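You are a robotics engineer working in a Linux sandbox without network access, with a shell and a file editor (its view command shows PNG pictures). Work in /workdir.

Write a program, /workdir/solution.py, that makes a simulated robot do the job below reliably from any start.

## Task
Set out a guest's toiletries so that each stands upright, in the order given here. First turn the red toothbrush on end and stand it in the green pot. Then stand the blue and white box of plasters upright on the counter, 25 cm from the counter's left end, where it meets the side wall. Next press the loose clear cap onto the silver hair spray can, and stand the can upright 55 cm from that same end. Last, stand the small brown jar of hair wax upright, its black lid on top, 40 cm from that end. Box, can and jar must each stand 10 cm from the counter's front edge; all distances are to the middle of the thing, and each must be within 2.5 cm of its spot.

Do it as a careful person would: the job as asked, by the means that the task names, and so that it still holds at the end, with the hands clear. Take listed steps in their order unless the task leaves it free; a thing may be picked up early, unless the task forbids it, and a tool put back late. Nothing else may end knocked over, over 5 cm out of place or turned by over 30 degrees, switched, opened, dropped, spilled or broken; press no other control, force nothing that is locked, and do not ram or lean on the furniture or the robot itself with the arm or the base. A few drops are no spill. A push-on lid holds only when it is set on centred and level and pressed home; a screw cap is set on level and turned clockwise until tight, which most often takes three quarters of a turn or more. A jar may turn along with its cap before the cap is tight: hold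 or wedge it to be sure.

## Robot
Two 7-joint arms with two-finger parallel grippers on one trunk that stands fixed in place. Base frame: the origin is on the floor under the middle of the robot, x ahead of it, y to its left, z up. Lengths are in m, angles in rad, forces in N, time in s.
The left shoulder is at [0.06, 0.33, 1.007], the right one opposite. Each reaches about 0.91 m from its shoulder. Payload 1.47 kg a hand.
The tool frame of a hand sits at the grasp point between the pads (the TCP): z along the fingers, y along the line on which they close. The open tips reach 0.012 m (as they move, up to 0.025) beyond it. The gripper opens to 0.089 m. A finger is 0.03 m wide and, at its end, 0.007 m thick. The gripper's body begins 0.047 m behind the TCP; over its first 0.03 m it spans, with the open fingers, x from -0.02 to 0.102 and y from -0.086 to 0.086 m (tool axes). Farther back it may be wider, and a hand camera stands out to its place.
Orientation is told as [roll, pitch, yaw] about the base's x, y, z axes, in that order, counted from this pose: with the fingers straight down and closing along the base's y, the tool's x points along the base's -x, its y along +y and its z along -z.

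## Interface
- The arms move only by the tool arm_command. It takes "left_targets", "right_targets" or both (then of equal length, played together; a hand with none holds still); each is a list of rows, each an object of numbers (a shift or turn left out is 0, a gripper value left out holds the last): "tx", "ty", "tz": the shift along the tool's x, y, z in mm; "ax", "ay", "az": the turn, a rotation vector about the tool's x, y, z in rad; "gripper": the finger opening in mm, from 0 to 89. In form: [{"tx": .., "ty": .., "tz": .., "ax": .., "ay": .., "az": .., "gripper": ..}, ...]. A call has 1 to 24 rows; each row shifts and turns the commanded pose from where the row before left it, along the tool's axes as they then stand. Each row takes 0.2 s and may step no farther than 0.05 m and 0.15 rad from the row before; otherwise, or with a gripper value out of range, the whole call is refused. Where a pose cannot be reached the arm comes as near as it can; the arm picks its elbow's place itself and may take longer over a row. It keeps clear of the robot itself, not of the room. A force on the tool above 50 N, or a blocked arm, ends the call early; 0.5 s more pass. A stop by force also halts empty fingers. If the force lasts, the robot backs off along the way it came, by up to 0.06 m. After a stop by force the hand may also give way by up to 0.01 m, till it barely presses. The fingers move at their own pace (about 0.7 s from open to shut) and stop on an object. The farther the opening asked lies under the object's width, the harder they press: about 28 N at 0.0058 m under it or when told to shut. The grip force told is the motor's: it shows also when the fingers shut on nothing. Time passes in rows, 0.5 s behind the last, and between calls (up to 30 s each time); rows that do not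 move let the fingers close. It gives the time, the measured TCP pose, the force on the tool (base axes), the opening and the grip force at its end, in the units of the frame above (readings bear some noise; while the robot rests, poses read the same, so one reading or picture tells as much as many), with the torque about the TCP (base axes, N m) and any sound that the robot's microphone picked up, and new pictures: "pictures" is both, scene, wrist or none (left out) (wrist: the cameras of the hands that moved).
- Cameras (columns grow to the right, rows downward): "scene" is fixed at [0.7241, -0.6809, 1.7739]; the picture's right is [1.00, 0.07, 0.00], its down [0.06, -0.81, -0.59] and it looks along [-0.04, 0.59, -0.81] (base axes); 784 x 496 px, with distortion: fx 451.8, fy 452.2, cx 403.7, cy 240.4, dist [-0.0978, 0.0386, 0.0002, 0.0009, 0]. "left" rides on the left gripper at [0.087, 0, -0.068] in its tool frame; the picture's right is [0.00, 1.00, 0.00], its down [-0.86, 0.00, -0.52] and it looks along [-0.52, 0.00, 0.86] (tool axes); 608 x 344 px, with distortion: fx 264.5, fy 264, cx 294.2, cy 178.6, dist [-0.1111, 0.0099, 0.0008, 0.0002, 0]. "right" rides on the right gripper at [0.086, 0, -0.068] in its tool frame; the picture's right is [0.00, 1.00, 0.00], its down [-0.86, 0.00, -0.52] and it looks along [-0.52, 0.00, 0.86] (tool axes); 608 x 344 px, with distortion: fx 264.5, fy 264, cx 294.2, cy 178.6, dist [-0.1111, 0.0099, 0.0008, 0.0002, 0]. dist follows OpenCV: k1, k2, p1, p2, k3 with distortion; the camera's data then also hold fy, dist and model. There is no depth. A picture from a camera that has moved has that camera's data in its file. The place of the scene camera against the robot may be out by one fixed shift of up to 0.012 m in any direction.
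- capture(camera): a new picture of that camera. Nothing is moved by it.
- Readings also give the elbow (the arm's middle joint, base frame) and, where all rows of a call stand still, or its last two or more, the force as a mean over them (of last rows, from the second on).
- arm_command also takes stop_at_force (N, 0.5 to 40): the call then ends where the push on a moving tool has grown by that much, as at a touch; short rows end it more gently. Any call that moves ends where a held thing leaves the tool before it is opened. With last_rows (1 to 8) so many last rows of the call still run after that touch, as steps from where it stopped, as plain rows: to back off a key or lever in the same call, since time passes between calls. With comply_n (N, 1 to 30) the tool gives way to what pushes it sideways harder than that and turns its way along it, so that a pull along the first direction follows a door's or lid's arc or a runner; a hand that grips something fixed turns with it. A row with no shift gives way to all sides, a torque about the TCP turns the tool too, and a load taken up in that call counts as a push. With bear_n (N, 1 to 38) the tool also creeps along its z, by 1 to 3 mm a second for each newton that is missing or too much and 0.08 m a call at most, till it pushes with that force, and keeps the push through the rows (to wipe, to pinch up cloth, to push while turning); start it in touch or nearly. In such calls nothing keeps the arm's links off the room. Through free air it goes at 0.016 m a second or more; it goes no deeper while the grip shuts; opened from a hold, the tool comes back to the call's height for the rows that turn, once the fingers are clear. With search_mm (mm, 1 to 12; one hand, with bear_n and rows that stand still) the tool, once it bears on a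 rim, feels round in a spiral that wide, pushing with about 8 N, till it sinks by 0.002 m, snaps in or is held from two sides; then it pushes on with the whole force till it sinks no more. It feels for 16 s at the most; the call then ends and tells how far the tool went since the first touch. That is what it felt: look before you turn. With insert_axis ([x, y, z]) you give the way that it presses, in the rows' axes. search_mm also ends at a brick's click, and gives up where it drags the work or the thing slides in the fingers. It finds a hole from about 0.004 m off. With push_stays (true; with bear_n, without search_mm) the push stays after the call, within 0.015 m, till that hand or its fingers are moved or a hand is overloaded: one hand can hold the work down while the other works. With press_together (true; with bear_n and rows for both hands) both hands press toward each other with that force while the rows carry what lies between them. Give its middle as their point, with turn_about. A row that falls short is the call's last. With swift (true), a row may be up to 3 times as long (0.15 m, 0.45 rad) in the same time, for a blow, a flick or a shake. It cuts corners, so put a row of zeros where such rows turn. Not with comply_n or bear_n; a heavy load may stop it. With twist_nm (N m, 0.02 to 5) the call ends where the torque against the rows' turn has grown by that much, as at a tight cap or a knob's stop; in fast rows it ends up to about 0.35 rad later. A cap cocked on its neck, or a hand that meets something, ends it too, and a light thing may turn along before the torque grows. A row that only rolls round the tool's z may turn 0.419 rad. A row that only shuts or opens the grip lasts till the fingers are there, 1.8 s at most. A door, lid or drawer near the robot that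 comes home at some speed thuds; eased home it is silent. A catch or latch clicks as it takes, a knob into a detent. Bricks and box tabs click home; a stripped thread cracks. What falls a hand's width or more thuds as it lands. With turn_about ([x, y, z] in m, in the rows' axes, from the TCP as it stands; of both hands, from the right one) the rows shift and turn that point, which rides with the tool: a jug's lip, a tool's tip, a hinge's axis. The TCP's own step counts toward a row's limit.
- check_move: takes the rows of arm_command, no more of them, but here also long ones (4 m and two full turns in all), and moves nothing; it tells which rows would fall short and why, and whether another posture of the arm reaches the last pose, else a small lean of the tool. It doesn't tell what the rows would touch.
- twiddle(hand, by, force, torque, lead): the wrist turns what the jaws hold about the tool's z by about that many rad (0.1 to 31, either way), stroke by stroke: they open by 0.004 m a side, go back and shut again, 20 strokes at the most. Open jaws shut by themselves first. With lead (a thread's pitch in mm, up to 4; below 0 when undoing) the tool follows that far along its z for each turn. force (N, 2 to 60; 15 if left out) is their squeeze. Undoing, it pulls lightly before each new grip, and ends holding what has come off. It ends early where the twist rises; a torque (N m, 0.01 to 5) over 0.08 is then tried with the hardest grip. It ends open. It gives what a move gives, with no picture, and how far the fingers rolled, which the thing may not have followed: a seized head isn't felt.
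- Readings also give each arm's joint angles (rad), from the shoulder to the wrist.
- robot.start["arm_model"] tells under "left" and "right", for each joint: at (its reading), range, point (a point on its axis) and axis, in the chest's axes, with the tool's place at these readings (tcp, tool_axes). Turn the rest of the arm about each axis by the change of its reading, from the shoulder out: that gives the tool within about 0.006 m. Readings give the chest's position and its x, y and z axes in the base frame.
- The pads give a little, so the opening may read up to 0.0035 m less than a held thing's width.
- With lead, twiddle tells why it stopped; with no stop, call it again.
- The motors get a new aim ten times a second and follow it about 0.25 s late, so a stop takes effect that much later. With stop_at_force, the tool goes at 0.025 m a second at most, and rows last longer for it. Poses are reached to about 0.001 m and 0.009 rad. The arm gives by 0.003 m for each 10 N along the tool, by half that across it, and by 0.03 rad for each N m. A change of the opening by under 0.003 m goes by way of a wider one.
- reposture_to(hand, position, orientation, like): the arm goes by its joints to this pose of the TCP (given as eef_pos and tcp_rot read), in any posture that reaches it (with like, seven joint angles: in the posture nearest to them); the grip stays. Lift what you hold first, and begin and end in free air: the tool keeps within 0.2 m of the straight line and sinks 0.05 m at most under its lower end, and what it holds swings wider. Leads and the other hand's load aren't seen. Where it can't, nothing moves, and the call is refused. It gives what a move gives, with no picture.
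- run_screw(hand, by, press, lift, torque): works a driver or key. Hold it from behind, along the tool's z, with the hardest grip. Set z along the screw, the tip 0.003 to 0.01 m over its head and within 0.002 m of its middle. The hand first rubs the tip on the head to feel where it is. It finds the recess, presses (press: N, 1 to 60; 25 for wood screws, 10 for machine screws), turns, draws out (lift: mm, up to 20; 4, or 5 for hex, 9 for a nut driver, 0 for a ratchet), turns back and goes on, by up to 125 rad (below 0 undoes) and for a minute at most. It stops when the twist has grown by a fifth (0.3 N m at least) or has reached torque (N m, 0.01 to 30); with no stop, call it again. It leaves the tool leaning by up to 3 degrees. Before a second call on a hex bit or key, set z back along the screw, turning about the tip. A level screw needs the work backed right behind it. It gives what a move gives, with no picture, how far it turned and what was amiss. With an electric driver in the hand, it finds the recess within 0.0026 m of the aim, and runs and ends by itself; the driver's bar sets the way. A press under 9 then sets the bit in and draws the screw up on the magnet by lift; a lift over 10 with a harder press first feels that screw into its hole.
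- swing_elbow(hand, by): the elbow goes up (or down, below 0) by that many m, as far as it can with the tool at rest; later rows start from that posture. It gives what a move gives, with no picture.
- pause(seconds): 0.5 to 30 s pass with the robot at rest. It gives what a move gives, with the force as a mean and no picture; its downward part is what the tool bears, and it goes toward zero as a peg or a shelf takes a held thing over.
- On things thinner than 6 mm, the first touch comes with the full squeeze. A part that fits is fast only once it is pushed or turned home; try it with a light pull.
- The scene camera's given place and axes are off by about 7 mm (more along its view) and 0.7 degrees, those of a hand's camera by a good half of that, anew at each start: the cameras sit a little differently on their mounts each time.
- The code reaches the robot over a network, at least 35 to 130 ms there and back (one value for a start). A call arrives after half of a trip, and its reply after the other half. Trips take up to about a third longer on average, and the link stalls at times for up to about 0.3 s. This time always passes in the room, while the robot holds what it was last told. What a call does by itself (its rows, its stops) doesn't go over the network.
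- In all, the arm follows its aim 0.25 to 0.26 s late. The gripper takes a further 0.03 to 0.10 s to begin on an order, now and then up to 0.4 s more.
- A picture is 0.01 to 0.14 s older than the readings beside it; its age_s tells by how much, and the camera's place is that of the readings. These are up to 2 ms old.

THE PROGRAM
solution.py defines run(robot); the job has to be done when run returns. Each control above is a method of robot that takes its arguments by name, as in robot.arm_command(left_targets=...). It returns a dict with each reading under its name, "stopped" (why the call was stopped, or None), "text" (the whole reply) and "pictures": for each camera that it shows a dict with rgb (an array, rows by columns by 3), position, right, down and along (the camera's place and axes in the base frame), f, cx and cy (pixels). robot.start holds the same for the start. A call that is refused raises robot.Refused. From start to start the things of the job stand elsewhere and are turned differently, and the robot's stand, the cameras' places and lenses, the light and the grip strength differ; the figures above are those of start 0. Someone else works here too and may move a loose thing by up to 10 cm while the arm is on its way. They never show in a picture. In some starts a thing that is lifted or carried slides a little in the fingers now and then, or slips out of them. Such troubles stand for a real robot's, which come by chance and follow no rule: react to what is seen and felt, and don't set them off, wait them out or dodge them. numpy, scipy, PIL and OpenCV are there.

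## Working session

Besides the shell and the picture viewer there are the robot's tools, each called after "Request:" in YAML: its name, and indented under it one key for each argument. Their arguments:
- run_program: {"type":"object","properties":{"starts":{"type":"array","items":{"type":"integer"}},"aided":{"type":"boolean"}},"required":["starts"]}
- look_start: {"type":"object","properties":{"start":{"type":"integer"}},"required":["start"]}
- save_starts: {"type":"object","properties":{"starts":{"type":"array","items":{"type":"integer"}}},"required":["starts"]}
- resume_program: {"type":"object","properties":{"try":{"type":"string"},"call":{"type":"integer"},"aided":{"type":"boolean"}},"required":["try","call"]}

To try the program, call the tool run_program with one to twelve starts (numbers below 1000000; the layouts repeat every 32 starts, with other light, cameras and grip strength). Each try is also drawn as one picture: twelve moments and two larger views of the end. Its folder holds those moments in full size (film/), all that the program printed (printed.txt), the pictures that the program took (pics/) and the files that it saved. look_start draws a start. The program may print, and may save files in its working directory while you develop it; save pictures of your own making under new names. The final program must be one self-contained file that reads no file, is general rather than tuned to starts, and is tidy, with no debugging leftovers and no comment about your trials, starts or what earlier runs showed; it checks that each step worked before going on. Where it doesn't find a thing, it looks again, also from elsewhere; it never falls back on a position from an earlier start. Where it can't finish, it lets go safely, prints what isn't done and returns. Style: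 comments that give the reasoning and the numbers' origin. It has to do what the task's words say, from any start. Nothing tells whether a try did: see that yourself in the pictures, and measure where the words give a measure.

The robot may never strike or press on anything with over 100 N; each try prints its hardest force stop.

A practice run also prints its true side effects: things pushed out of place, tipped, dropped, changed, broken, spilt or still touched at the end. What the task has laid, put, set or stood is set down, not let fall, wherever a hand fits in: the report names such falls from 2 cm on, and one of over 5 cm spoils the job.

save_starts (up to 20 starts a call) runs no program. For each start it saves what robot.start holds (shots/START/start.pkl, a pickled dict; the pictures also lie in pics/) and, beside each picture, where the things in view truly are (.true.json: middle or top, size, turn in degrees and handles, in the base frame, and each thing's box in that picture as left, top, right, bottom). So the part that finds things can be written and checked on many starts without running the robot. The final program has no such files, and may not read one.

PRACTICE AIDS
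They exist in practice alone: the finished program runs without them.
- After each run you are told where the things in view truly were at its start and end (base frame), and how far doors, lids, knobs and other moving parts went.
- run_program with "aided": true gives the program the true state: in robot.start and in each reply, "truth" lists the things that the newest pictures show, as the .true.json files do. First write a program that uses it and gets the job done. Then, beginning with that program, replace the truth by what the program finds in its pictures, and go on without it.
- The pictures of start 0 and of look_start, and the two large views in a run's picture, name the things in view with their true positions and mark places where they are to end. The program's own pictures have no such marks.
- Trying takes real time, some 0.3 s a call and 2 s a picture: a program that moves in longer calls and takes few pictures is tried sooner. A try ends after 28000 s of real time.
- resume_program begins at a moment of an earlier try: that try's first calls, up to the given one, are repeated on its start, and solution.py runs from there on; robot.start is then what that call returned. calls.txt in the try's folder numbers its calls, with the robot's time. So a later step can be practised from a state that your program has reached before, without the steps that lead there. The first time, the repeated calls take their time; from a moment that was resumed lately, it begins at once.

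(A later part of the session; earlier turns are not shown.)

```bash
cd /workdir/dev; cat parts/30_plan.py parts/40_view.py parts/41_shapes.py
```

```text
# ---------------------------------------------------------------------------
# Planning: many candidate routes are costed at once and the cheapest is taken
# ---------------------------------------------------------------------------

LEAST_CLEARANCE = 0.004     # twice what the calibrated cameras err by
EASY_CLEARANCE = 0.035      # more room than this earns nothing
LIFT = 0.015                # a thing rides this high over the counter, so a slip does little harm
HOVER = 0.03                # the tips wait this high over a thing for the last look
OVER_ALL = COUNTER_Z + 0.26  # with the TCP this high, the tips clear the capped can
HEADINGS = np.radians(np.arange(-180, 180, 15))


def carried_points(poses, balls):
    """Centres (3, ball, ...) of balls given in the tool frame, at any shape of poses."""
    axes = np.moveaxis(tool_axes(poses), (-1, -2), (0, 1)).astype(np.float32)
    points = np.swapaxes(np.tensordot(balls[:, :3].astype(np.float32), axes, 1), 0, 1)
    return points + np.moveaxis(poses[..., :3], -1, 0)[:, None].astype(np.float32)


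def least(distances, radii):
    """The least clearance of any ball, from the distances (ball, ...) of their centres."""
    return (distances - radii.astype(np.float32).reshape((-1,) + (1,) * (distances.ndim - 1))).min(0)


class Scene:
    """What a hand has to keep clear of. Its fingers may come close to the things in near.
    A plan for later is made with a reserve, so that it still works when its time comes."""

    def __init__(self, counter, things, other, near=(), reserve=False):
        self.counter, self.things, self.near = counter, list(things), near
        self.margin = 0.003 * reserve
        # The robot swings its elbow about once a joint nears its end, so 0.12 rad are kept in hand.
        self.joint_margin = 0.12 + 0.12 * reserve
        position, axes = other.measured()
        links, radii = other.arm.link_balls(other.arm.forward(other.joints[None])[0][0])
        self.other = (np.vstack([links, position - 0.06 * axes[:, 2], position - 0.17 * axes[:, 2]]),
                      np.r_[radii, 0.12, 0.08])

    def hand_clearance(self, poses, gap):
        balls = hand_balls(gap)
        points = carried_points(poses, balls)
        room = self.counter.room_distance(points)
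        # The fingers' height over the counter is set by the grasp itself.
        body = points[:, FINGER_BALLS:]
        close = self.counter.top_distance(body)
        for thing in self.things:
            if thing.name in self.near:
                close = np.minimum(close, thing.distance(body) + 0.01)
            else:
                room = np.minimum(room, thing.distance(points))
        return np.minimum(least(room, balls[:, 3]), least(close, balls[FINGER_BALLS:, 3])) - self.margin

    def load_clearance(self, poses, held):
        """The held thing's distance from other things, and its height over the counter."""
        balls = held.balls()
        points = carried_points(poses, balls)
        room = self.counter.room_distance(points)
        for thing in self.things:
            room = np.minimum(room, thing.distance(points))
        return least(room, balls[:, 3]) - self.margin, least(points[2], balls[:, 3]) - COUNTER_Z

    def arm_clearance(self, arm, joint_points):
        centres, radii = arm.link_balls(joint_points)
        points = np.moveaxis(centres, (-1, -2), (0, 1))
        room = np.minimum(self.counter.room_distance(points), self.counter.top_distance(points))
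        for thing in self.things:
            room = np.minimum(room, thing.distance(points))
        room = least(room, radii)
        # Toward the other arm, the hand counts as two more balls.
        points = np.concatenate([points, np.moveaxis(joint_points[..., 6:, :], (-1, -2), (0, 1))], 1)
        for centre, radius in zip(*self.other):
            apart = np.sqrt(sum((row - c) ** 2 for row, c in zip(points, centre))) - radius
            room = np.minimum(room, least(apart, np.r_[radii, 0.08, 0.08]))
        return room - 3 * self.margin


def tightness(clearance, begins_tight=True):
    """Cost of the clearances along paths. A path that begins too tight may not get tighter."""
    needed = np.minimum(LEAST_CLEARANCE, clearance[..., :1] - 0.002) if begins_tight else LEAST_CLEARANCE
    lack = np.clip(1 - clearance / EASY_CLEARANCE, 0, None) ** 2
    return np.where((clearance < needed).any(-1), np.inf, 3 * lack.max(-1) + 3 * lack.mean(-1))


def shape_cost(scene, routes, gap, held=None):
    """Cost of routes for the hand and its load alone: room, length and, if laden, height."""
    paths = subdivide(routes, 0.025, 0.25)
    legs = np.diff(routes, axis=1)
    cost = np.linalg.norm(legs[..., :3], axis=-1).sum(1) + 0.1 * np.abs(legs[..., 3:]).sum((1, 2))
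    cost += tightness(scene.hand_clearance(paths, gap))
    tips = paths[:, 1:, Z] - lowest_tip(paths[:, 1:, TILT], gap)
    cost[tips.min(1) < COUNTER_Z - 0.001] = np.inf
    if held is not None:
        room, height = scene.load_clearance(paths, held)
        from_edge, _ = scene.counter.measure(carried_points(paths, held.centre[None])[:, 0])
        too_low = height < np.minimum(0.006, np.minimum(height[:, :1], height[:, -1:]) - 0.002)
        cost += tightness(room) + 6 * height.mean(1) + 30 * np.clip(0.06 - from_edge, 0, None).mean(1)
        cost[too_low.any(1)] = np.inf
    return cost


def arm_cost(scene, arm, joints, routes):
    """Cost of routes for the arm: reach, joint limits and room. Also the postures at their ends."""
    postures, points, misses = arm.follow(joints, subdivide(routes, 0.04, 0.2))
    spare = np.minimum(postures - arm.limits[:, 0], arm.limits[:, 1] - postures)
    # The elbow is stretched out at 0.4, and close to that it gains hardly any reach.
    spare[..., 3] = np.minimum(spare[..., 3], 0.7 * (postures[..., 3] - 0.43))
    # With the upper arm upright and joint 3 at a right angle, the elbow jumps to the side.
    spare[..., 1] = np.minimum(spare[..., 1], np.hypot(postures[..., 1], np.cos(postures[..., 2])) - 0.35)
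    spare = spare.min(-1)
    jumps = np.abs(np.diff(postures, axis=1, prepend=postures[:, :1])).max((1, 2))
    cramped = np.clip(0.5 - spare, 0, None)
    cost = tightness(scene.arm_clearance(arm, points)) + 2 * cramped[:, -1] + 2 * cramped.max(1) + jumps
    needed = np.minimum(scene.joint_margin, spare[:, :1] - 0.02)
    bad = (misses.max(1) > 0.004) | (jumps > 0.6) | (spare < needed).any(1)
    return np.where(bad, np.inf, cost), postures[:, -1]


def rank_routes(scene, hand, joints, routes, cost, gap, held=None, tails=None):
    """Feasible routes as (cost, index, end posture), cheapest first. The arm must also
    manage the tails, which are further waypoints where the load meets its support."""
    order = np.argsort(cost)
    order = order[np.isfinite(cost[order])]
    ranked = []
    for first in range(0, len(order), 200):
        batch = order[first:first + 200]
        total = cost[batch] + shape_cost(scene, routes[batch], gap, held)
        batch, total = batch[np.isfinite(total)], total[np.isfinite(total)]
        if len(batch):
            whole = routes[batch] if tails is None else np.concatenate([routes[batch], tails[batch]], 1)
            extra, ends = arm_cost(scene, hand.arm, joints, whole)
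            ranked += [entry for entry in zip(total + extra, batch, ends) if np.isfinite(entry[0])]
        # Costs only add up, so candidates that are dear from the outset cannot win any more.
        if ranked and (first >= 600 or cost[order[first:first + 201][-1]] > min(r[0] for r in ranked) - 1.0):
            break
    return sorted(ranked, key=lambda entry: entry[0])


def unwound(hand, joints, pose, goals):
    """The goals with their headings turned by whole turns to keep joint 7 within its range."""
    def bearing(p):
        return np.arctan2(p[..., Y] - hand.shoulder[1], p[..., X] - hand.shoulder[0])
    # Joint 7 reads about the heading counted from the arm's bearing; the arms are mirror images.
    now = joints[6] * (1 if hand.side == "left" else -1)
    now += wrap(pose[HEADING] - bearing(pose) - now)
    goals = goals.copy()
    goals[:, HEADING] = (pose[HEADING] + wrap(goals[:, HEADING] - bearing(goals)) - now
                         + bearing(goals) - bearing(pose))
    return goals


def arches(pose, goals, heights):
    """Routes from a pose to each goal that rise to a height, cross over and sink.
    Returns them with the index of each one's goal."""
    routes, index = [], []
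    for height in heights:
        rise, cross = np.tile(pose, (len(goals), 1)), goals.copy()
        rise[:, Z] = np.maximum(pose[Z], height)
        cross[:, Z] = np.maximum(goals[:, Z], height)
        routes.append(np.stack([np.tile(pose, (len(goals), 1)), rise, cross, goals], 1))
        index.append(np.arange(len(goals)))
    return np.concatenate(routes), np.concatenate(index)


def detours(pose, goals, count=800):
    """Routes by way of two scattered poses, for an arm that cannot rise straight from where it is."""
    scatter = np.random.default_rng(0)
    index = scatter.integers(len(goals), size=count)
    first, second = scatter.uniform(-1, 1, (2, count, 6)) * [0.09, 0.09, 0.06, 0.5, 0.5, 0]
    first = raised(pose + first * scatter.uniform(0.3, 1, (count, 1)), 0.04)
    second += first + scatter.uniform(0.2, 0.8, (count, 1)) * (goals[index] - first)
    cross = goals[index]
    second[:, Z], cross[:, Z] = np.maximum([second[:, Z], cross[:, Z]], OVER_ALL)
    return np.stack([np.tile(pose, (count, 1)), first, second, cross, goals[index]], 1), index


def plan_travel(scene, hand, goals, cost, gap, tails=None):
    """Ways for an empty hand to any of the goals: (cost, goal's index, route, end posture).
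    It goes over everything if it can, since things may be moved while it is on its way."""
    wound = unwound(hand, hand.joints, hand.pose, goals)
    for routes, index in (arches(hand.pose, wound, [OVER_ALL, OVER_ALL + 0.06]),
                          arches(hand.pose, wound, [COUNTER_Z, COUNTER_Z + 0.16]),
                          detours(hand.pose, wound)):
        ends = None if tails is None else (tails + (wound - goals)[:, None])[index]
        ranked = rank_routes(scene, hand, hand.joints, routes, cost[index], gap, tails=ends)
        if ranked:
            return [(total, index[i], routes[i], end) for total, i, end in ranked]
    return []


def withdrawn(poses, held):
    """Where the open hand goes from a thing that it has set down: straight up, or back along
    the fingers if the thing stands far above them."""
    axes = tool_axes(poses)
    tall = apply(axes, held.centre)[..., Z] + held.half[2] * np.abs(apply(axes, held.up)[..., Z]) > 0.04
    away = np.where(tall[..., None], -0.07 * axes[..., 2], 0.06 * UP)
    return poses + np.concatenate([away, 0 * away], -1)


def plan_carry(scene, hand, joints, pose, held, gap, ends, cost, rise, near=()):
    """The best way to carry a held thing to rise above any of the end poses, or None.
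    Returns (cost, route, end pose). On the way down the fingers may come close to near."""
    ends = unwound(hand, joints, pose, ends)
    descent = subdivide(np.stack([raised(ends, rise), ends, withdrawn(ends, held)], 1), 0.02, 1)
    scene.near, kept = near, scene.near
    cost = cost + tightness(scene.hand_clearance(descent, min(gap + 0.025, OPEN)), begins_tight=False)
    scene.near = kept
    cost += tightness(scene.load_clearance(raised(ends, rise)[:, None], held)[0], begins_tight=False)
    best = np.argsort(cost)[:24]
    best = best[np.isfinite(cost[best])]
    if not len(best):
        return None
    ends, cost = ends[best], cost[best]
    goals = raised(ends, rise)
    lifted = raised(pose, max(0.0, LIFT - scene.load_clearance(pose, held)[1]))
    routes, index = [], []
    way = goals[:, :2] - pose[:2]
    sideways = unit(way) @ [[0, 1], [-1, 0]]
    # The middle waypoint lies part of the way along, perhaps to one side; the thing gets
    # there at the height of the lift or higher, and with none or all of its turning done.
    for along, aside, extra in product((0.0, 0.5), (0, -0.06, 0.06, -0.13, 0.13), (0, 0.04, 0.08, 0.13, 0.23)):
        for climb_first, turned in ((True, 0.5), (False, 0.0), (False, 1.0)):
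            if climb_first and not extra or along == 0 and aside == 0 and not climb_first and not turned:
                continue
            first = np.tile(raised(lifted, extra * climb_first), (len(goals), 1))
            middle = lifted + turned * (goals - lifted)
            middle[:, :2] = pose[:2] + along * way + aside * sideways
            middle[:, Z] = lifted[Z] + extra
            last = goals.copy()
            last[:, Z] = np.maximum(goals[:, Z], middle[:, Z])
            routes.append(np.stack([np.tile(pose, (len(goals), 1)), first, middle, last, goals], 1))
            index.append(np.c_[np.arange(len(goals)), np.full(len(goals), 6 * abs(aside) + 6 * extra)])
    routes, (index, detour) = np.concatenate(routes), np.concatenate(index).T
    index = index.astype(int)
    tails = np.stack([ends, withdrawn(ends, held)], 1)[index]
    ranked = rank_routes(scene, hand, joints, routes, cost[index] + detour, gap, held, tails)
    if not ranked:
        return None
    total, i, _ = ranked[0]
    return total, routes[i], ends[index[i]]


def holding_poses(held, places, floor=COUNTER_Z, lean=0.0):
    """Poses, for each place and heading, that hold a thing with its lowest point at the floor's
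    height and its middle over the place: upright, or after a further tilt by lean."""
    # At tilt t the vertical is (sin t, 0, -cos t) in the tool frame.
    poses = np.zeros((len(HEADINGS), 6))
    poses[:, HEADING] = HEADINGS
    poses[:, TILT] = wrap(np.arctan2(held.up[0], -held.up[2]) + lean)
    axes = tool_axes(poses)
    poses[:, :3] = (floor + held.moved(0, axes[0]).depth()) * UP - axes @ held.centre
    return (poses + np.pad(np.atleast_2d(places), ((0, 0), (0, 4)))[:, None]).reshape(-1, 6)


@dataclass
class Grasp:
    pose: np.ndarray
    width: float      # of the thing between the pads
    held: Thing       # the thing in the tool frame once the fingers are shut
    cost: float

    @property
    def opening(self):
        """15 mm of play on each side, but less for the thin brush: the hand is slimmer then."""
        return min(self.width + min(0.03, 1.7 * self.width), OPEN)


def grasps_of(thing, into):
    """Ways to take hold of a thing, standing or lying, to bring it into another or onto the counter."""
    found = []

    def add(point, heading, tilt, width, cost, roll=0.0, gripped=thing):
        pose = np.r_[point, heading, tilt, roll]
        # The tips stay 2 mm off the counter.
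        pose[Z] = max(pose[Z], COUNTER_Z + 0.002 + lowest_tip(tilt, width))
        found.append(Grasp(pose, width, gripped.seen_from(pose[:3], tool_axes(pose)), cost))

    top = thing.centre + thing.depth() * UP
    if abs(thing.up[2]) < 0.7:
        # Lying: the fingers lean toward its foot, so they still point down once it stands.
< truncated lines 280-475 >
... return mount, score(mount[None], field)[0]
# ---------------------------------------------------------------------------
# Finding things: their outlines and colours are tried at many places in the pictures
# ---------------------------------------------------------------------------

GRID = 0.009        # spacing of the places tried: about five pixels from a hand's height
SWING = 0.22        # spacing of the turns tried
# Scores of a fit. A thing in plain view gets 0.25 to 0.5; a false fit seldom gets over 0.2.
SURE, LIKELY, GONE = 0.27, 0.19, 0.10


def outline(name, profile, sides=20, clear=False):
    """The edges of a thing that is round (or, with 4 sides, the box), from its profile of
    (height over its foot, radius). Each row holds an edge piece's two ends, the normals of
    the two faces that meet there, and whether it shows when none, one or both face the camera."""
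    angles = (np.arange(sides) + 0.5) * 2 * np.pi / sides
    section = np.c_[np.cos(angles), np.sin(angles)]
    if sides == 4:
        section = np.sign(section) * HALF[name][:2]
    rings = np.array([np.c_[section * radius, np.full(sides, z - HALF[name][2])] for z, radius in profile])
    ahead = np.roll(rings, -1, 1)
    normals = unit(np.cross(ahead[1:] - rings[:-1], rings[1:] - ahead[:-1]))
    middles = (rings[1:] + rings[:-1] + ahead[1:] + ahead[:-1]) / 4
    rows = []
    for i, k in product(range(len(profile) - 1), range(sides)):
        joins = [(rings[i + 1, k], (i, k - 1))] + ([(ahead[i, k], (i - 1, k))] if i else [])
        for end, other in joins:
            bend = normals[i, k] @ normals[other]
            bulges = normals[i, k] @ (middles[other] - middles[i, k]) < -1e-9
            sharp = bend < 0.8
            shows = (sharp and clear, bulges, sharp)
            ends = np.linspace(rings[i, k], end, int(np.linalg.norm(end - rings[i, k]) / 0.013) + 2)
            if any(shows):
                rows += [(a, b, normals[i, k], normals[other], shows) for a, b in zip(ends[:-1], ends[1:])]
    return np.array(rows, np.float32)


# The profiles were measured in the hand cameras' pictures. The can's dome ends in a collar and the button.
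OUTLINES = {
    "pot": outline("pot", [(0, 0), (0, 0.036), (0.0995, 0.039), (0.0995, 0.035), (0.09, 0.035)]),
    "box": outline("box", [(0, 0), (0, 0.97), (0.1045, 0.97), (0.1045, 0)], sides=4),
    "jar": outline("jar", [(0, 0), (0.001, 0.026), (0.056, 0.026), (0.056, 0.0278), (0.0715, 0.0278), (0.0715, 0)]),
    "cap": outline("cap", [(0, 0), (0, 0.0256), (0.0593, 0.025), (0.0593, 0)], clear=True),
    "can": outline("can", [(0, 0), (0, 0.023), (0.165, 0.023), (0.175, 0.020), (0.184, 0.0135), (0.189, 0.0135),
                           (0.189, 0.0076), (0.2035, 0.0076), (0.2035, 0)]),
    "capped": outline("capped", [(0, 0), (0, 0.023), (0.151, 0.023), (0.151, 0.0256), (0.2103, 0.025), (0.2103, 0)]),
    # Of the brush only the head's half, as that tells which way round it lies.
    "brush": outline("brush", [(0.075, 0.0067), (0.115, 0.0036), (0.148, 0.003), (0.16, 0.006), (0.188, 0.006)], sides=12),
    "handle": outline("handle", [(0.027, 0.0068), (0.055, 0.0076), (0.075, 0.0067), (0.093, 0.0052)], sides=12),
}

# Colours as ranges of level, redness and yellowness, with the counter as (1, 0, 0).
COLOURS = {
    "red": [((0.1, 0.40, 0.1), (1.2, 2.0, 1.0))],
    # The pot's inside is too dark to look green.
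    "green": [((0.05, -0.25, -0.07), (1.2, -0.045, 0.08)), ((0.04, -0.25, 0.03), (0.28, 0.03, 0.2))],
    "blue": [((0.2, -0.8, -1.5), (1.4, 0.0, -0.13))],
    "black": [((0.05, -0.02, -0.03), (0.6, 0.12, 0.10))],
    "silver": [((0.35, -0.045, -0.05), (1.15, 0.025, 0.05))],
    "white": [((0.7, -0.05, -0.07), (3.0, 0.03, 0.09))],
    "clear": [((0.4, -0.025, 0.025), (1.7, 0.035, 0.11))],
}


def patch(name, colour, share, heights, radius):
    """Points within a thing, spread over some heights, of which a share should show in a colour."""
    along = np.interp(np.linspace(0, len(heights) - 1, 12), range(len(heights)), heights) - HALF[name][2]
    around = np.arange(12) * 2.4       # the golden angle spreads them evenly
    points = np.c_[np.cos(around), np.sin(around), along] * [radius, min(radius, 0.6 * HALF[name][1]), 1]
    return colour, share, points.astype(np.float32)


# The box has a blue field at the foot of its front and blue print on its top.
PATCHES = {
    "pot": [patch("pot", "green", 0.7, (0.01, 0.09), 0.028)],
    "box": [patch("box", "blue", 0.2, (0.005, 0.03, 0.104, 0.104), 0.022), patch("box", "white", 0.2, (0.02, 0.1), 0.03)],
    "jar": [patch("jar", "black", 0.8, (0.062, 0.07), 0.02)],
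    "cap": [patch("cap", "clear", 0.75, (0.01, 0.055), 0.018)],
    "can": [patch("can", "silver", 0.7, (0.02, 0.16), 0.014), patch("can", "white", 0.5, (0.196, 0.203), 0.004)],
    "capped": [patch("capped", "silver", 0.6, (0.01, 0.11), 0.014), patch("capped", "clear", 0.25, (0.17, 0.21), 0.02)],
    "brush": [patch("brush", "red", 0.95, (0.03, 0.091), 0.001), patch("brush", "white", 0.5, (0.1, 0.14), 0.001)],
    "handle": [patch("handle", "red", 0.95, (0.029, 0.091), 0.001)],
}


def in_camera(view, centres, axes):
    return ((centres - view.position) @ view.axes).astype(np.float32), (view.axes.T @ axes).astype(np.float32)


def visible_edges(view, edges, centres, axes):
    """For a thing at many places: the place of each edge piece that shows, and its ends in pixels."""
    centres, axes = in_camera(view, centres, axes)
    eye = -(centres[:, None] @ axes)[:, 0]
    facing = sum((eye @ edges[:, k].T > (edges[:, 0] * edges[:, k]).sum(1)).astype(np.int8) for k in (2, 3))
    place, piece = np.nonzero(edges[np.arange(len(edges)), 4, facing])
    ends = view.pixels(edges[piece, :2] @ transposed(axes[place]) + centres[place, None])
    return place, ends[:, 0], ends[:, 1]


def edge_score(views, name, centres, axes, blur):
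    """The share of the outline that the pictures bear out, and the share of it in view."""
    support, seen, whole = np.zeros((3, len(centres)))
    for view in views:
        place, begin, end = visible_edges(view, OUTLINES[name], centres, axes)
        # Pieces seen end on have no direction and count less.
        weight = np.minimum(np.hypot(*(end - begin).T) / 5, 1)
        shown = weight * sample(view.shown, (begin + end) / 2)
        support += np.bincount(place, shown * edge_support(view.field(blur), begin, end), len(centres))
        seen += np.bincount(place, shown, len(centres))
        whole += np.bincount(place, weight, len(centres)) / len(views)
    # A scrap of outline proves little, so what is out of view counts half against it.
    return support / (np.maximum(seen, (seen + whole) / 2) + 1e-6), seen / (whole + 1e-6)


def colour_score(views, name, centres, axes):
    """1 where all of a thing's patches show their colours, down to 0. Its first patch has to be
    in view; any other that is not gives a half."""
    score = np.ones(len(centres))
    local = [in_camera(view, centres, axes) for view in views]
    for k, (colour, share, points) in enumerate(PATCHES[name]):
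        hits, seen = sum(sample(view.colour(colour), view.pixels(points @ transposed(turned) + shifted[:, None])).sum(1)
                         for view, (shifted, turned) in zip(views, local)).T
        score *= np.minimum((hits / share + 0.5) / (seen + 1) if k else (hits / share + 0.2) / np.maximum(seen, 4), 1)
    return score


def search(views, name, placed, trials, steps):
    """The best fit of a thing and its score. placed turns parameters into centres and axes;
    the trials are parameters on a lattice with the given steps."""
    def edges(trials, blur):
        return edge_score(views, name, *placed(trials), blur)[0]

    def colours(trials):
        return np.concatenate([colour_score(views, name, *placed(trials[k:k + 20000]))
                               for k in range(0, len(trials), 20000)])

    def fine(trials):
        return edges(trials, 0.6) * colours(trials)

    # Colour is cheap and thins the field; blurred edges thin it further.
    colour = colours(trials)
    kept = np.argsort(-colour)[:int(np.clip((colour > 0.6 * colour.max()).sum(), 50, 6000))]
    trials = trials[kept[np.argsort(-edges(trials[kept], 3.0) * colour[kept])[:60]]]
    trials = (trials[:, None] + lattice(*np.outer(steps, [-1 / 3, 0, 1 / 3]))).reshape(-1, len(steps))
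    rough = edges(trials, 1.5) * colours(trials)
    fits = []
    for _ in range(3):
        start = trials[np.argmax(rough)]
        rough[np.all(np.abs(trials - start) <= steps, axis=1)] = -1
        fit = climb(fine, start, np.divide(steps, 8), 3)[None]
        fits.append((fine(fit)[0], fit))
    score, fit = max(fits, key=lambda entry: entry[0])
    centres, axes = placed(fit)
    return Thing(name, centres[0], axes[0]), score


def fit_on_counter(views, thing, places, swing=np.pi):
    """Fit a thing, resting as it does, at one of the places and turned by up to swing either way."""
    def placed(trials):
        centres = np.c_[trials[:, :2], np.full(len(trials), thing.centre[2])]
        return centres, turn(2, trials[:, 2:].sum(1)) @ thing.axes

    if abs(thing.up[2]) > 0.9:
        if thing.name != "box":
            return search(views, thing.name, placed, places, [GRID, GRID])
        swing = min(swing, np.pi / 2)     # half a turn leaves its outline as it was
    yaws = np.arange(-round(swing / SWING), round(swing / SWING) + 1) * SWING
    trials = np.c_[np.repeat(places, len(yaws), 0), np.tile(yaws, len(places))]
    return search(views, thing.name, placed, trials, [GRID, GRID, SWING])


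def fit_in_hand(views, held, tool):
    """The held cap or brush as the pictures show it, in the tool frame. Between the pads it is
    most apt to slide along its own axis; the thin brush may also be knocked askew."""
    def placed(trials):
        """From the slide along its axis, the slide across it and the turn about the closing line."""
        spin = turn(1, trials[:, 2])
        centres = apply(spin, held.centre + trials[:, :2] @ [held.up, np.cross(held.up, [0, 1, 0])])
        return tool[0] + centres @ tool[1].T, tool[1] @ spin @ held.axes

    name = "handle" if held.name == "brush" else held.name
    centres, axes = placed(lattice(np.arange(-44, 45) * 0.0005, [0], [0]))
    scores = edge_score(views, name, centres, axes, 0.6)[0]
    if held.name == "brush":    # the cap's colour tells nothing, as the fingers show through it
        scores *= colour_score(views, name, centres, axes)
    best = Thing(name, centres[np.argmax(scores)], axes[0]) if scores.max() > GONE else held.moved(*tool)
    if held.name == "brush":
        slides = np.arange(-5, 6) * 0.005
        askew, score = search(views, name, placed, lattice(slides, slides, np.arange(-14, 15) * 0.1), [0.005, 0.005, 0.1])
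        # A camera's error alone can favour a sideways shift by half.
        if score > max(1.6 * scores.max(), SURE):
            best = askew
    return replace(best.seen_from(*tool), name=held.name)


def fit_in_pot(views, pot):
    """Fit the brush in the pot, by where its foot stands and where it passes the rim."""
    def placed(trials):
        up = unit(np.c_[trials[:, 2:] - trials[:, :2], np.full(len(trials), 2 * HALF["pot"][2] - POT_FLOOR)])
        across = unit(np.cross(up, [1.0, 0, 0]))
        feet = np.c_[pot.centre[:2] + trials[:, :2], np.full(len(trials), COUNTER_Z + POT_FLOOR)]
        return feet + HALF["brush"][2] * up, np.stack([across, np.cross(up, across), up], -1)

    trials = lattice(*[np.arange(-2, 3) * 0.013] * 2, *[np.arange(-5, 6) * 0.0065] * 2)
    inside = np.maximum(np.hypot(*trials[:, :2].T), np.hypot(*trials[:, 2:].T)) < 0.034
    brush, score = search(views, "brush", placed, trials[inside], [0.013, 0.013, 0.0065, 0.0065])
    return brush, 2 * score     # the pot hides half of it


def outline_is_there(view, thing):
    """Whether the outline alone fits within 4 mm of its place; colours fail where a thing is cut off."""
    centres = thing.centre + lattice(*np.outer([0.002, 0.002], range(-2, 3)), [0])
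    return edge_score([view], thing.name, centres, np.tile(thing.axes, (len(centres), 1, 1)), 0.6)[0].max() > 0.13


def exposure(view, thing, others):
    """The share of a thing that is in the picture and not behind others."""
    points = thing.balls()[:, :3]
    rays = points.T[..., None] + (view.position - points).T[..., None] * np.linspace(0.04, 1, 25)
    free = np.ones(len(points), bool)
    for other in others:
        free &= other.distance(rays).min(-1) > 0
    return np.mean(free * sample(view.shown, view.project(points)))


def find_counter(views):
    """The front edge is the line across the robot's front that has the pale top behind it and
    the darker floor or cupboard before it. The side wall's foot runs square to it from its end."""
    def along(measure, starts, directions, lengths):
        """The mean of a measure over what the pictures show of lines at the counter's height."""
        points = starts[:, None] + directions[:, None] * lengths[:, None]
        points = np.dstack([points, np.full(points.shape[:2], COUNTER_Z)])
        total, seen = 0, 0
        for view in views:
            values, shown = measure(view, points)
            total, seen = total + (shown * values).sum(1), seen + shown.sum(1)
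        return total / (seen + len(lengths))

    def edges(view, points):
        pixels = view.project(points)
        return (edge_support(view.field(1.5), pixels[:, :-1], pixels[:, 1:]),
                sample(view.shown, (pixels[:, 1:] + pixels[:, :-1]) / 2))

    def contrast(view, points):
        """The top has a level of about 1; all that lies before it is darker by 0.3 or more."""
        pixels = np.array([view.project(points + [x, 0, 0]) for x in (0.02, -0.015, -0.04)])
        behind, *before = sample(view.level, pixels)
        return (np.clip((behind - 0.6) / 0.25, 0, 1) * np.clip((behind - np.maximum(*before)) / 0.25, 0, 1),
                sample(view.shown, pixels).prod(0))

    def fronts(trials):
        return trials[:, :1] * [1, 0], turn(2, trials[:, 1])[:, :2, 1], np.linspace(-0.3, 0.4, 60)

    trials = lattice(np.arange(0.2, 0.6, 0.003), np.arange(-0.15, 0.151, 0.01))
    rough = trials[np.argmax(along(edges, *fronts(trials)) * along(contrast, *fronts(trials)))]
    ahead, yaw = climb(lambda trials: along(edges, *fronts(trials)), rough, [0.001, 0.004], 3)
    inward, leftward = turn(2, yaw)[:2, :2].T
    corners = [ahead, 0] + np.arange(0.25, 0.8, 0.001)[:, None] * leftward
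    # The foremost 0.27 m of the top are bare of the sink, the cloth and other straight things.
    wall = along(edges, corners, inward[None], np.linspace(0.01, 0.27, 30))
    # The joints of the wall's tiles run the same way, but the front edge does not end at them.
    before, beyond = (along(contrast, corners, leftward[None], np.linspace(0, reach, 20)) for reach in (-0.2, 0.2))
    wall *= np.clip((before - beyond) / 0.3, 0, 1)
    return Counter(corners[np.argmax(wall)], yaw), wall.max()
```

```bash
cd /workdir/dev; sed -n 272,330p parts/30_plan.py; cat parts/40_view.py
```

```text
        pose = np.r_[point, heading, tilt, roll]
        # The tips stay 2 mm off the counter.
        pose[Z] = max(pose[Z], COUNTER_Z + 0.002 + lowest_tip(tilt, width))
        found.append(Grasp(pose, width, gripped.seen_from(pose[:3], tool_axes(pose)), cost))

    top = thing.centre + thing.depth() * UP
    if abs(thing.up[2]) < 0.7:
        # Lying: the fingers lean toward its foot, so they still point down once it stands.
        # To keep off a neighbour, the hand can shift along the thing or roll round it.
        along = np.arctan2(thing.up[1], thing.up[0])
        width = 2 * thing.half[0 if abs(thing.axes[2, 0]) < 0.7 else 1]
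        offset = {"box": 0.02, "can": 0.0, "capped": 0.0}.get(thing.name, 0.005)
        leans, shifts, rolls = np.arange(0, 51, 10), (0, -0.01, 0.01), (0,) if thing.name == "box" else (0, -0.15, 0.15)
        if thing.name == "brush" and into:
            # By the neck, which stays above the pot's rim. It lies so low that the tips have to be level.
            width, offset, leans, shifts, rolls = 0.009, 0.038, (0, 10), (0, -0.01), (0,)
        elif thing.name == "brush":
            # To be laid elsewhere, the thick handle will do.
            offset, leans, shifts = -0.04, np.arange(-40, 41, 10), (0, -0.018, 0.018, -0.036, 0.036)
        for lean, shift, roll in product(np.radians(leans), shifts, rolls):
            point, cost = thing.centre + (offset + shift) * thing.up, 60 * abs(shift) + 6 * abs(roll)
            for heading, tilt in ((along, -lean), (along + np.pi, lean)):
                back = -tool_axes([0, 0, 0, heading, tilt, roll])[:, 2]
                if thing.name == "brush":
                    # Only the tips get hold of it, and the more firmly the flatter they meet the counter.
                    add(point + 0.017 * back, heading, tilt, width, cost + 6 * abs(lean) + 20 * abs(roll), roll)
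                else:
                    add(point + 0.005 * back, heading, tilt, width, cost + 2 * (lean - 0.6) ** 2, roll)
    elif thing.name == "box":
        # Across its thickness. Beside the wall the hand can shift along the box, lean along it,
        # or roll, which tips the box over its lower edge a little as the fingers shut.
        level = thing.axes[:, 0] * [1, 1, 0]
        for flip, tilt, shift, roll in product((0, np.pi), np.radians(np.arange(-40, 41, 10)),
                                               (0, -0.011, 0.011, -0.022, 0.022), np.radians([0, -9, 9])):
            heading = np.arctan2(level[1], level[0]) + flip
            lean = turn(2, heading) @ turn(0, roll) @ turn(2, -heading)
            hinge = np.r_[thing.centre[:2], COUNTER_Z] - np.sign(roll) * thing.half[1] * turn(2, heading)[:, 1]
            tipped = thing.moved(hinge - lean @ hinge, lean)
            point = hinge + lean @ (top - 0.010 * UP + shift * unit(level) - hinge)
            add(point, heading, tilt, 2 * thing.half[1],
                1.2 * abs(tilt) + 30 * abs(shift) + 8 * abs(roll), roll, tipped)
    else:
        # Round things from any side; the bare can only by its body, well under the button.
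        under_top = {"can": 0.085, "jar": 0.012}.get(thing.name, 0.014)
        tilts = [60, 75, 90] if thing.name == "can" else [0, 12, 24, 36, 48]
        for heading, tilt in product(HEADINGS, np.radians(tilts)):
            add(top - under_top * UP, heading, tilt, 2 * thing.half[0], 1.5 * tilt)
    return found


# ---------------------------------------------------------------------------
# Pictures: edges and colours, and each camera's true place on its hand
# ---------------------------------------------------------------------------

CANVAS = (760, 420)     # holds a hand camera's picture once its distortion is taken out
EDGE_FLOOR = 10.0       # an edge counts half where its slope, squared, is so many times the grain's


def blurred(image, sigma):
    return cv2.GaussianBlur(image, (0, 0), sigma)


def edge_field(level, tints):
    """Per pixel, the direction of the edge there as (cos, sin) of twice its normal's angle.
    The length is near 1 on the ridge of any edge well above the grain, faint or strong, so
    the clear cap counts as much as the black lid. Soft shadows are filtered out."""
    # Tints are grainier than the level of brightness and get more blur.
    sharp = np.dstack([blurred(level, 1.0) - blurred(level, 3.5), blurred(tints, 1.6) - blurred(tints, 6.0)])
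    gx, gy = cv2.Sobel(sharp, -1, 1, 0), cv2.Sobel(sharp, -1, 0, 1)
    grain = np.median(np.hypot(gx[90:-130:3, 150:-150:3], gy[90:-130:3, 150:-150:3]), axis=(0, 1)) + 1e-4
    gx, gy = gx / grain, gy / grain
    xx, yy, xy = (blurred(cv2.transform(product_, np.ones((1, 3))), 0.7) for product_ in (gx * gx, gy * gy, gx * gy))
    return np.dstack([xx - yy, 2 * xy]) / (cv2.dilate(xx + yy, np.ones((9, 9))) + EDGE_FLOOR)[..., None]


def sample(image, pixels):
    """Values of an image at pixels (..., 2), interpolated; zero outside."""
    flat = np.clip(pixels, -9, 9999).astype(np.float32).reshape(-1, 2)
    rows = np.zeros((len(flat) // 1024 + 1, 1024, 2), np.float32)     # remap takes only so many columns
    rows.reshape(-1, 2)[:len(flat)] = flat
    values = cv2.remap(image, rows, None, cv2.INTER_LINEAR)
    return values.reshape((-1,) + image.shape[2:])[:len(flat)].reshape(pixels.shape[:-1] + image.shape[2:])


def edge_support(field, begin, end):
    """How well the field's edges run along short pieces of line given in pixels (1 at best)."""
    dx, dy = np.moveaxis(end - begin, -1, 0)
    values = sample(field, (begin + end) / 2)
    return (values[..., 0] * (dy * dy - dx * dx) - values[..., 1] * 2 * dx * dy) / (dx * dx + dy * dy + 1e-9)


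def climb(score, start, steps, rounds):
    """Maximise a score of many parameter sets at once, by a pattern search that halves its steps."""
    pattern = np.array(list(product((0, -1, 1), repeat=len(steps)))) * steps
    best = np.array(start, float)
    for _ in range(rounds):
        for _ in range(6):
            choice = np.argmax(score(best + pattern))
            best = best + pattern[choice]
            if choice == 0:
                break
        pattern = pattern / 2
    return best


class View:
    """A hand camera's picture, undistorted, with the camera's place and the hand's."""

    def __init__(self, picture, tool, gap, mount=None):
        self.tool, self.gap, self.focal = tool, gap, float(picture["f"])
        self.position, self.axes = picture["position"], np.array([picture[k] for k in ("right", "down", "along")]).T
        if mount is not None:
            self.position, self.axes = self.remounted(mount)
        lens = np.array([[picture["f"], 0, picture["cx"]], [0, picture["fy"], picture["cy"]], [0, 0, 1]])
        ideal = np.array([[self.focal, 0, CANVAS[0] / 2], [0, self.focal, CANVAS[1] / 2], [0, 0, 1]])
        u, v = cv2.initUndistortRectifyMap(lens, np.array(picture["dist"]), None, ideal, CANVAS, cv2.CV_32FC1)
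        height, width = picture["rgb"].shape[:2]
        inside = (u > 2) & (u < width - 3) & (v > 2) & (v < height - 3)
        rgb = cv2.remap(picture["rgb"].astype(np.float32), u, v, cv2.INTER_CUBIC, borderMode=cv2.BORDER_REFLECT)
        # The counter is the largest pale surface in view: its colour is taken as grey of level 1.
        pixels = rgb[inside][::7]
        pale = pixels[pixels.sum(1) > np.percentile(pixels.sum(1), 45)]
        self.rgb = np.maximum(rgb, 0) / np.median(pale, axis=0)
        red, green, blue = np.moveaxis(self.rgb, -1, 0)
        self.level = (red + green + blue) / 3
        tints = np.dstack([red - green, (red + green) / 2 - blue])
        self.edges = edge_field(self.level, tints) * inside[..., None]
        level = blurred(self.level, 1.0)[..., None]
        self.colours = np.dstack([level, blurred(tints, 1.0) / (level + 0.05)])
        self.shown = inside.astype(np.float32)
        for side in (-1, 1):
            # Each finger hides a block, and its knuckle a wider one behind it.
            for thickness, front, back in ((0.010, 0.001, 0.045), (0.024, 0.042, 0.060)):
                corners = lattice((-0.016, 0.016), side * (gap / 2 + np.array([0, thickness])),
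                                  tip_reach(gap) - np.array([front, back]))
                hull = cv2.convexHull(self.project(tool[0] + corners @ tool[1].T).astype(np.int32))
                cv2.fillConvexPoly(self.shown, hull, 0)
        self.shown = cv2.erode(self.shown, np.ones((5, 5)))
        self.made = {}

    def hide(self, centres, radii):
        """Leave out what these balls cover."""
        depths = (centres - self.position) @ self.axes[:, 2]
        for pixel, radius, depth in zip(self.project(centres), radii, depths):
            if depth > 0.05:
                cv2.circle(self.shown, tuple(pixel.astype(int).tolist()), int(radius / depth * self.focal), 0, -1)

    def field(self, blur):
        if blur not in self.made:
            self.made[blur] = blurred(self.edges, blur)
        return self.made[blur]

    def colour(self, name):
        """Per pixel: whether it shows the colour, and whether it shows the room at all."""
        if name not in self.made:
            hits = np.any([cv2.inRange(self.colours, *span) for span in COLOURS[name]], axis=0).astype(np.float32)
            if name == "blue":
                hits = cv2.dilate(hits, np.ones((7, 7)))     # much of the blue is thin print
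            self.made[name] = np.dstack([hits * self.shown, self.shown])
        return self.made[name]

    def remounted(self, mounts):
        """The camera's position and axes for mounts (..., 4): its place in the tool frame and
        a turn about the line of sight to the TCP."""
        position, axes = self.tool
        spin = Rotation.from_rotvec(mounts[..., 3:] * unit(position - self.position)).as_matrix()
        return position + mounts[..., :3] @ axes.T, spin @ self.axes

    def pixels(self, local):
        """Pixels of points (..., 3) in the camera's frame; those behind it land outside the picture."""
        return local[..., :2] / np.maximum(local[..., 2:], 1e-4) * self.focal + np.float32(CANVAS) / 2

    def project(self, points):
        return self.pixels((points - self.position) @ self.axes)


def calibrated(view):
    """The camera's mount, from the outline of the open fingers against a pale ground.
    The given place is off by some 4 mm, which is too much for setting on the cap."""
    inner, pieces = view.gap / 2, []
    # The outline's straight edges in the tool frame, measured in the hand cameras' pictures:
    # the finger's back in two steps, its end, the pad's end and the pad's far edge.
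    for begin, end in (((0.016, inner + 0.0070, 0.010), (0.016, inner + 0.0070, -0.005)),
                       ((0.016, inner + 0.0081, -0.010), (0.016, inner + 0.0081, -0.026)),
                       ((0.016, inner + 0.002, 0.0091), (0.016, inner + 0.006, 0.0091)),
                       ((0.013, inner, 0.0097), (-0.010, inner, 0.0097)),
                       ((-0.0135, inner, 0.008), (-0.0135, inner, -0.015))):
        for side in (-1, 1):
            pieces.append(np.linspace(begin, end, 9) * [1, side, 1])
    points = view.tool[0] + np.concatenate(pieces) @ view.tool[1].T
    # Only edges with a black side count.
    field = view.edges * (cv2.erode(view.level, np.ones((7, 7))) < 0.3)[..., None]

    def score(mounts, field):
        positions, axes = view.remounted(mounts)
        pixels = view.pixels((points - positions[:, None]) @ axes).reshape(len(mounts), len(pieces), -1, 2)
        return edge_support(field, pixels[:, :, :-1], pixels[:, :, 1:]).mean((1, 2))

    given = (view.position - view.tool[0]) @ view.tool[1]
    mounts = lattice(*(x + np.arange(-0.0135, 0.014, 0.0015) for x in given), [0.0])
    mount = mounts[np.argmax(score(mounts, blurred(field, 2.0)))]
    field = blurred(field, 1.0)
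    mount = climb(lambda mounts: score(mounts, field), mount, [0.001, 0.001, 0.001, 0.008], 5)
    return mount, score(mount[None], field)[0]
```

```bash
cd /workdir/dev; cat parts/50_world.py
```

```text
# ---------------------------------------------------------------------------
# What is where: kept up to date from the hands' cameras
# ---------------------------------------------------------------------------

MOVED_BY = 0.12     # someone may move a thing by 10 cm


class Trouble(Exception):
    """Something did not go as planned; the step is begun anew from what is seen now."""


class Stuck(Exception):
    """The job cannot be finished."""


def aimed(eyes, target):
    """Poses that put a hand's camera at each of the eyes and aim it at the target. The camera
    rides at [0.087, 0, -0.068] in the tool frame and looks back past the fingers by 0.54 rad."""
    x, y, z = (eyes - target).T
    poses = np.c_[eyes, np.arctan2(y, x), 0.54 - np.arctan2(np.hypot(x, y), z), 0 * z]
    poses[:, :3] -= apply(tool_axes(poses), [0.087, 0, -0.068])
    return poses


class World:
    def __init__(self, robot):
        self.robot = robot
        readings = dict(robot.start)
        self.hands = [Hand(robot, side, readings) for side in ("left", "right")]
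        self.counter = None
        self.things = {}        # all that rests on the counter, and the brush in the pot
        self.slant = {}         # from how far off and how flatly each was measured
        self.missing = set()    # not where they were last seen
        self.faint = set()      # once taken for gone though they had not moved
        self.surveyed = False   # from then on, a missing thing may have fallen any way up

    @property
    def potted(self):
        return "brush" in self.things and "brush" not in self.missing and self.things["brush"].up[2] > 0.5

    def other(self, hand):
        return self.hands[1 - self.hands.index(hand)]

    def scene(self, hand, without=(), **options):
        things = [thing for name, thing in self.things.items() if name not in without]
        return Scene(self.counter, things, self.other(hand), **options)

    def view(self, hand, picture=None):
        picture = picture or self.robot.capture(camera=hand.side)["pictures"][hand.side]
        if hand.mount is None and hand.gap > OPEN - 0.002:
            mount, score = calibrated(View(picture, hand.measured(), hand.gap))
            hand.mount = mount if score > 0.3 else None     # the whole outline gets about 0.5
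        view = View(picture, hand.measured(), hand.gap, hand.mount)
        view.hide(*self.other(hand).balls())
        return view

    def travel(self, hand, goals, cost):
        """Take an empty hand to one of the goals. False if it has no way to any."""
        ways = plan_travel(self.scene(hand), hand, goals, cost, hand.gap)
        arrived = bool(ways) and hand.move(ways[0][2][1:]) is None
        if hand.twisted and hand.pose[Z] > OVER_ALL + 0.05:     # that manoeuvre may dip by 0.05 m
            hand.straighten()
        return arrived

    def overhead(self, hand, y, from_edge=0.14):
        """Bring a hand's camera straight over the counter, about there, 0.45 m up."""
        shifts = lattice([0, -0.05, -0.1], [0, -0.06, 0.06], [0, 0.05], [0, -0.4, 0.4], [0], [0])
        goals = shifts + [self.counter.corner[0] + from_edge - 0.04, y, COUNTER_Z + 0.345, 0, 0.5, 0]
        return self.travel(hand, goals, np.abs(shifts) @ [20, 20, 20, 2, 0, 0])

    def stand_by(self, hand):
        """Take a hand out of the other's way, to where it watches the other's half of the counter."""
        left = hand.side == "left"
        eyes = lattice([0.32, 0.26, 0.2], [0.38, 0.32] if left else [-0.52, -0.58], [1.23, 1.29])
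        goals = aimed(eyes, np.r_[self.counter.place(0.13, 0.8 if left else 0.42), COUNTER_Z])
        if np.linalg.norm(goals[:, :3] - hand.pose[:3], axis=1).min() > 0.01:
            self.travel(hand, goals, 5 * np.linalg.norm(eyes - eyes[0], axis=1))

    def watch(self, hand, name):
        """Bring a free hand's camera to where it sees a thing past the other arm and the other things."""
        target = self.things[name].centre
        bearing, height, distance = lattice(HEADINGS, (0.5, 0.7, 0.9, 1.1), (0.45, 0.55, 0.38)).T
        rays = distance[:, None] * (turn(2, bearing) @ turn(1, -height))[:, :, 0]
        points = target + rays[:, None] * np.linspace(0.2, 1, 15)[:, None]
        centres, radii = self.other(hand).balls()
        room = (np.linalg.norm(points[..., None, :] - centres, axis=-1) - radii).min((1, 2))
        for thing in self.things.values():
            if thing.name != name:
                room = np.minimum(room, thing.distance(points.T).min(0))
        # From the other hand's side it also sees best how that one's load has slid.
        cost = 2 * np.abs(np.cos(bearing - self.other(hand).pose[HEADING]))
        cost += 20 * np.abs(distance - 0.47) + 200 * np.clip(0.05 - room, 0, None)
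        self.travel(hand, aimed(target + rays, target), cost)

    def free_places(self, name, places):
        """Those of the places that are on the counter and not within another thing."""
        from_edge, from_wall = self.counter.measure(places.T)
        free = (from_edge > 0) & (from_wall > 0.01)
        for other in self.things.values():
            if other.name not in (name, "brush") and other.name not in self.missing:
                free &= other.distance(np.c_[places, np.full(len(places), COUNTER_Z + 0.02)].T) > 0.003
        return places[free]

    def note(self, thing, views):
        """Take over a measured place, unless a better look has told the same more exactly."""
        name, old = thing.name, self.things.get(thing.name)
        # An error in a line of sight tells the more, the longer and the flatter that line is.
        rays = np.array([view.position - thing.centre for view in views])
        slant = np.min((rays ** 2).sum(1) / np.maximum(rays[:, Z], 0.05))
        self.missing.discard(name)
        moved = old is None or np.linalg.norm(thing.centre - old.centre) > 0.004 + 0.025 * slant
        if moved or slant < max(0.3, 1.1 * self.slant.get(name, np.inf)):
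            self.things[name], self.slant[name] = thing, slant
            if name == "pot" and self.potted:
                self.things["brush"] = self.things["brush"].moved(thing.centre - old.centre, np.eye(3))

    def shows(self, view, name):
        """The share of a thing that the view should show. The can shows through the clear cap."""
        thing = self.things[name]
        loads = [hand.held.moved(*hand.measured()) for hand in self.hands if hand.held]
        others = [other for other in [*self.things.values(), *loads]
                  if other.name != name and (name, other.name) != ("can", "cap")]
        return exposure(view, thing, others) * (np.linalg.norm(thing.centre - view.position) < 0.7)

    def track(self, view, expected=None):
        """Check each thing that the view should show, and the expected one if it shows part of it.
        Returns the names of those that are borne out."""
        seen = set()
        for name, thing in list(self.things.items()):
            shown = self.shows(view, name)
            if name == "brush" and thing.up[2] > 0.5 or shown < (0.3 if name == expected else 0.75):
                continue
            distance = np.linalg.norm(thing.centre - view.position)
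            fit, score = fit_on_counter([view], thing, thing.centre[None, :2], 0)
            if score < SURE or name == expected:
                reach = np.arange(-round(MOVED_BY / GRID), round(MOVED_BY / GRID) + 1) * GRID
                places = self.free_places(name, thing.centre[:2] + lattice(reach, reach))
                rival, better = fit_on_counter([view], thing, places)
                if better > max(SURE if outline_is_there(view, thing) else LIKELY + 0.03, score + 0.07):
                    fit, score = rival, better
            if score > LIKELY:
                self.note(fit, [view])
                seen.add(name)
            elif name in self.faint:
                seen |= {name} if score > GONE else set()
            elif score < GONE and shown > 0.75 and 0.2 < distance < 0.5 and not outline_is_there(view, thing):
                self.missing.add(name)
        return seen

    def look(self, hand, expected=None):
        """Look with both cameras and return the views, the working hand's first. If neither
        bears out the expected thing, the other hand goes where it has a better view."""
        other = self.other(hand)
        own, second = self.view(hand), self.view(other)
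        seen = self.track(second) | self.track(own, expected)
        if expected and expected not in seen:
            self.watch(other, expected)
            second = self.view(other)
            if expected not in self.track(second, expected):
                self.missing.add(expected)
        return own, second

    def search_counter(self, views, name):
        """The best fit of a thing anywhere on the counter's front part, in the ways it may rest."""
        lying = resting(name, turn(1, np.pi / 2))
        ways = [(lying if name == "brush" else resting(name, np.eye(3)), 1.0)]
        places = self.counter.place(*lattice(np.arange(0, 0.42, GRID), np.arange(0.01, 1.2, GRID)).T)
        if self.surveyed and name not in ("brush", "pot"):
            # The outlines of these are much alike, so the likelier ones get the benefit of a doubt.
            ways += [(lying, 0.9)]
            ways += [(resting(name, turn(0, np.pi / 2)), 0.9)] if name == "box" else []
            ways += [(resting(name, turn(1, np.pi)), 0.75)] if name == "jar" else []
        places = self.free_places(name, places)
        # So does a place near the last known one, over a chance likeness among the things at the back.
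        far = np.zeros(len(places), bool)
        if name in self.things:
            far = np.linalg.norm(places - self.things[name].centre[:2], axis=1) > 0.2
        fits = [(*fit_on_counter(views, thing, some), weight * doubt) for thing, weight in ways
                for some, doubt in ((places[~far], 1.0), (places[far], 0.75)) if len(some)]
        if self.surveyed and name == "brush":
            fits.append((*fit_in_pot(views, self.things["pot"]), 1.0))
        return max(((thing, score * weight) for thing, score, weight in fits), key=lambda fit: fit[1])

    def join_cap(self, views):
        """If the can fits better with the cap on than without, the two are one thing from now on."""
        can = self.things["can"]
        (_, bare), (capped, score) = (fit_on_counter(views, resting(name, can.axes), can.centre[None, :2], 0)
                                      for name in ("can", "capped"))
        if score < max(bare, LIKELY):
            return False
        del self.things["can"], self.things["cap"]
        self.missing -= {"can", "cap"}
        self.note(capped, views)
        return True

    def find(self, views, names):
        """Search the views for these things. Returns whether none is missing any more."""
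        for name in names:
            if name == "cap" and self.surveyed and self.join_cap(views):
                continue
            thing, score = self.search_counter(views, name)
            self.missing.add(name)
            if score > LIKELY:
                self.slant.pop(name, None)
                self.note(thing, views)
        return not self.missing

    def find_missing(self):
        """Look from one place after another, nearest first, until nothing is missing."""
        if not self.missing:
            return
        lost = [self.things[name] for name in self.missing if name in self.things]
        middle = np.mean([thing.centre[Y] for thing in lost]) if lost else 0.0
        measured = [thing for thing in lost if thing.name in self.slant]
        if "capped" in self.missing:
            # A fall may have knocked the cap off.
            capped = self.things.pop("capped")
            self.things.update(can=replace(capped, name="can"), cap=replace(capped, name="cap"))
            self.missing ^= {"capped", "can", "cap"}
        views = []
        for aside, from_edge in ((0.1, 0.14), (-0.1, 0.14), (0, 0.26), (0, 0.04), (0.3, 0.2), (-0.3, 0.2)):
            y = min(middle + aside, self.counter.corner[1] - 0.2)
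            hand = self.hands[0 if y > -0.12 else 1]
            if abs(self.other(hand).pose[Y] - y) < 0.35:
                self.stand_by(self.other(hand))
            if self.overhead(hand, y, from_edge):
                views.append(self.view(hand))
                if len(views) > 1 and self.find(views[-2:], sorted(self.missing)):
                    self.faint |= {old.name for old in measured if old.name in self.things
                                   and np.linalg.norm(self.things[old.name].centre - old.centre) < 0.008}
                    return
        raise Stuck("cannot find the " + " and the ".join(sorted(self.missing)))

    def survey(self):
        """Find the counter and the things, from where the hands start and from three more places."""
        views = [self.view(hand, self.robot.start["pictures"][hand.side]) for hand in self.hands]
        self.counter, _ = find_counter(views)
        left, right = self.hands
        for hand, y in ((right, -0.34), (left, 0.04), (left, 0.26)):
            if self.overhead(hand, y):
                views.append(self.view(hand))
        self.counter, score = find_counter(views)
        if score < GONE:
            raise Stuck("cannot find the counter's front edge and the side wall")
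        self.find(views, ["pot", "jar", "box", "can", "cap", "brush"])
        self.find_missing()
        self.surveyed = True
```

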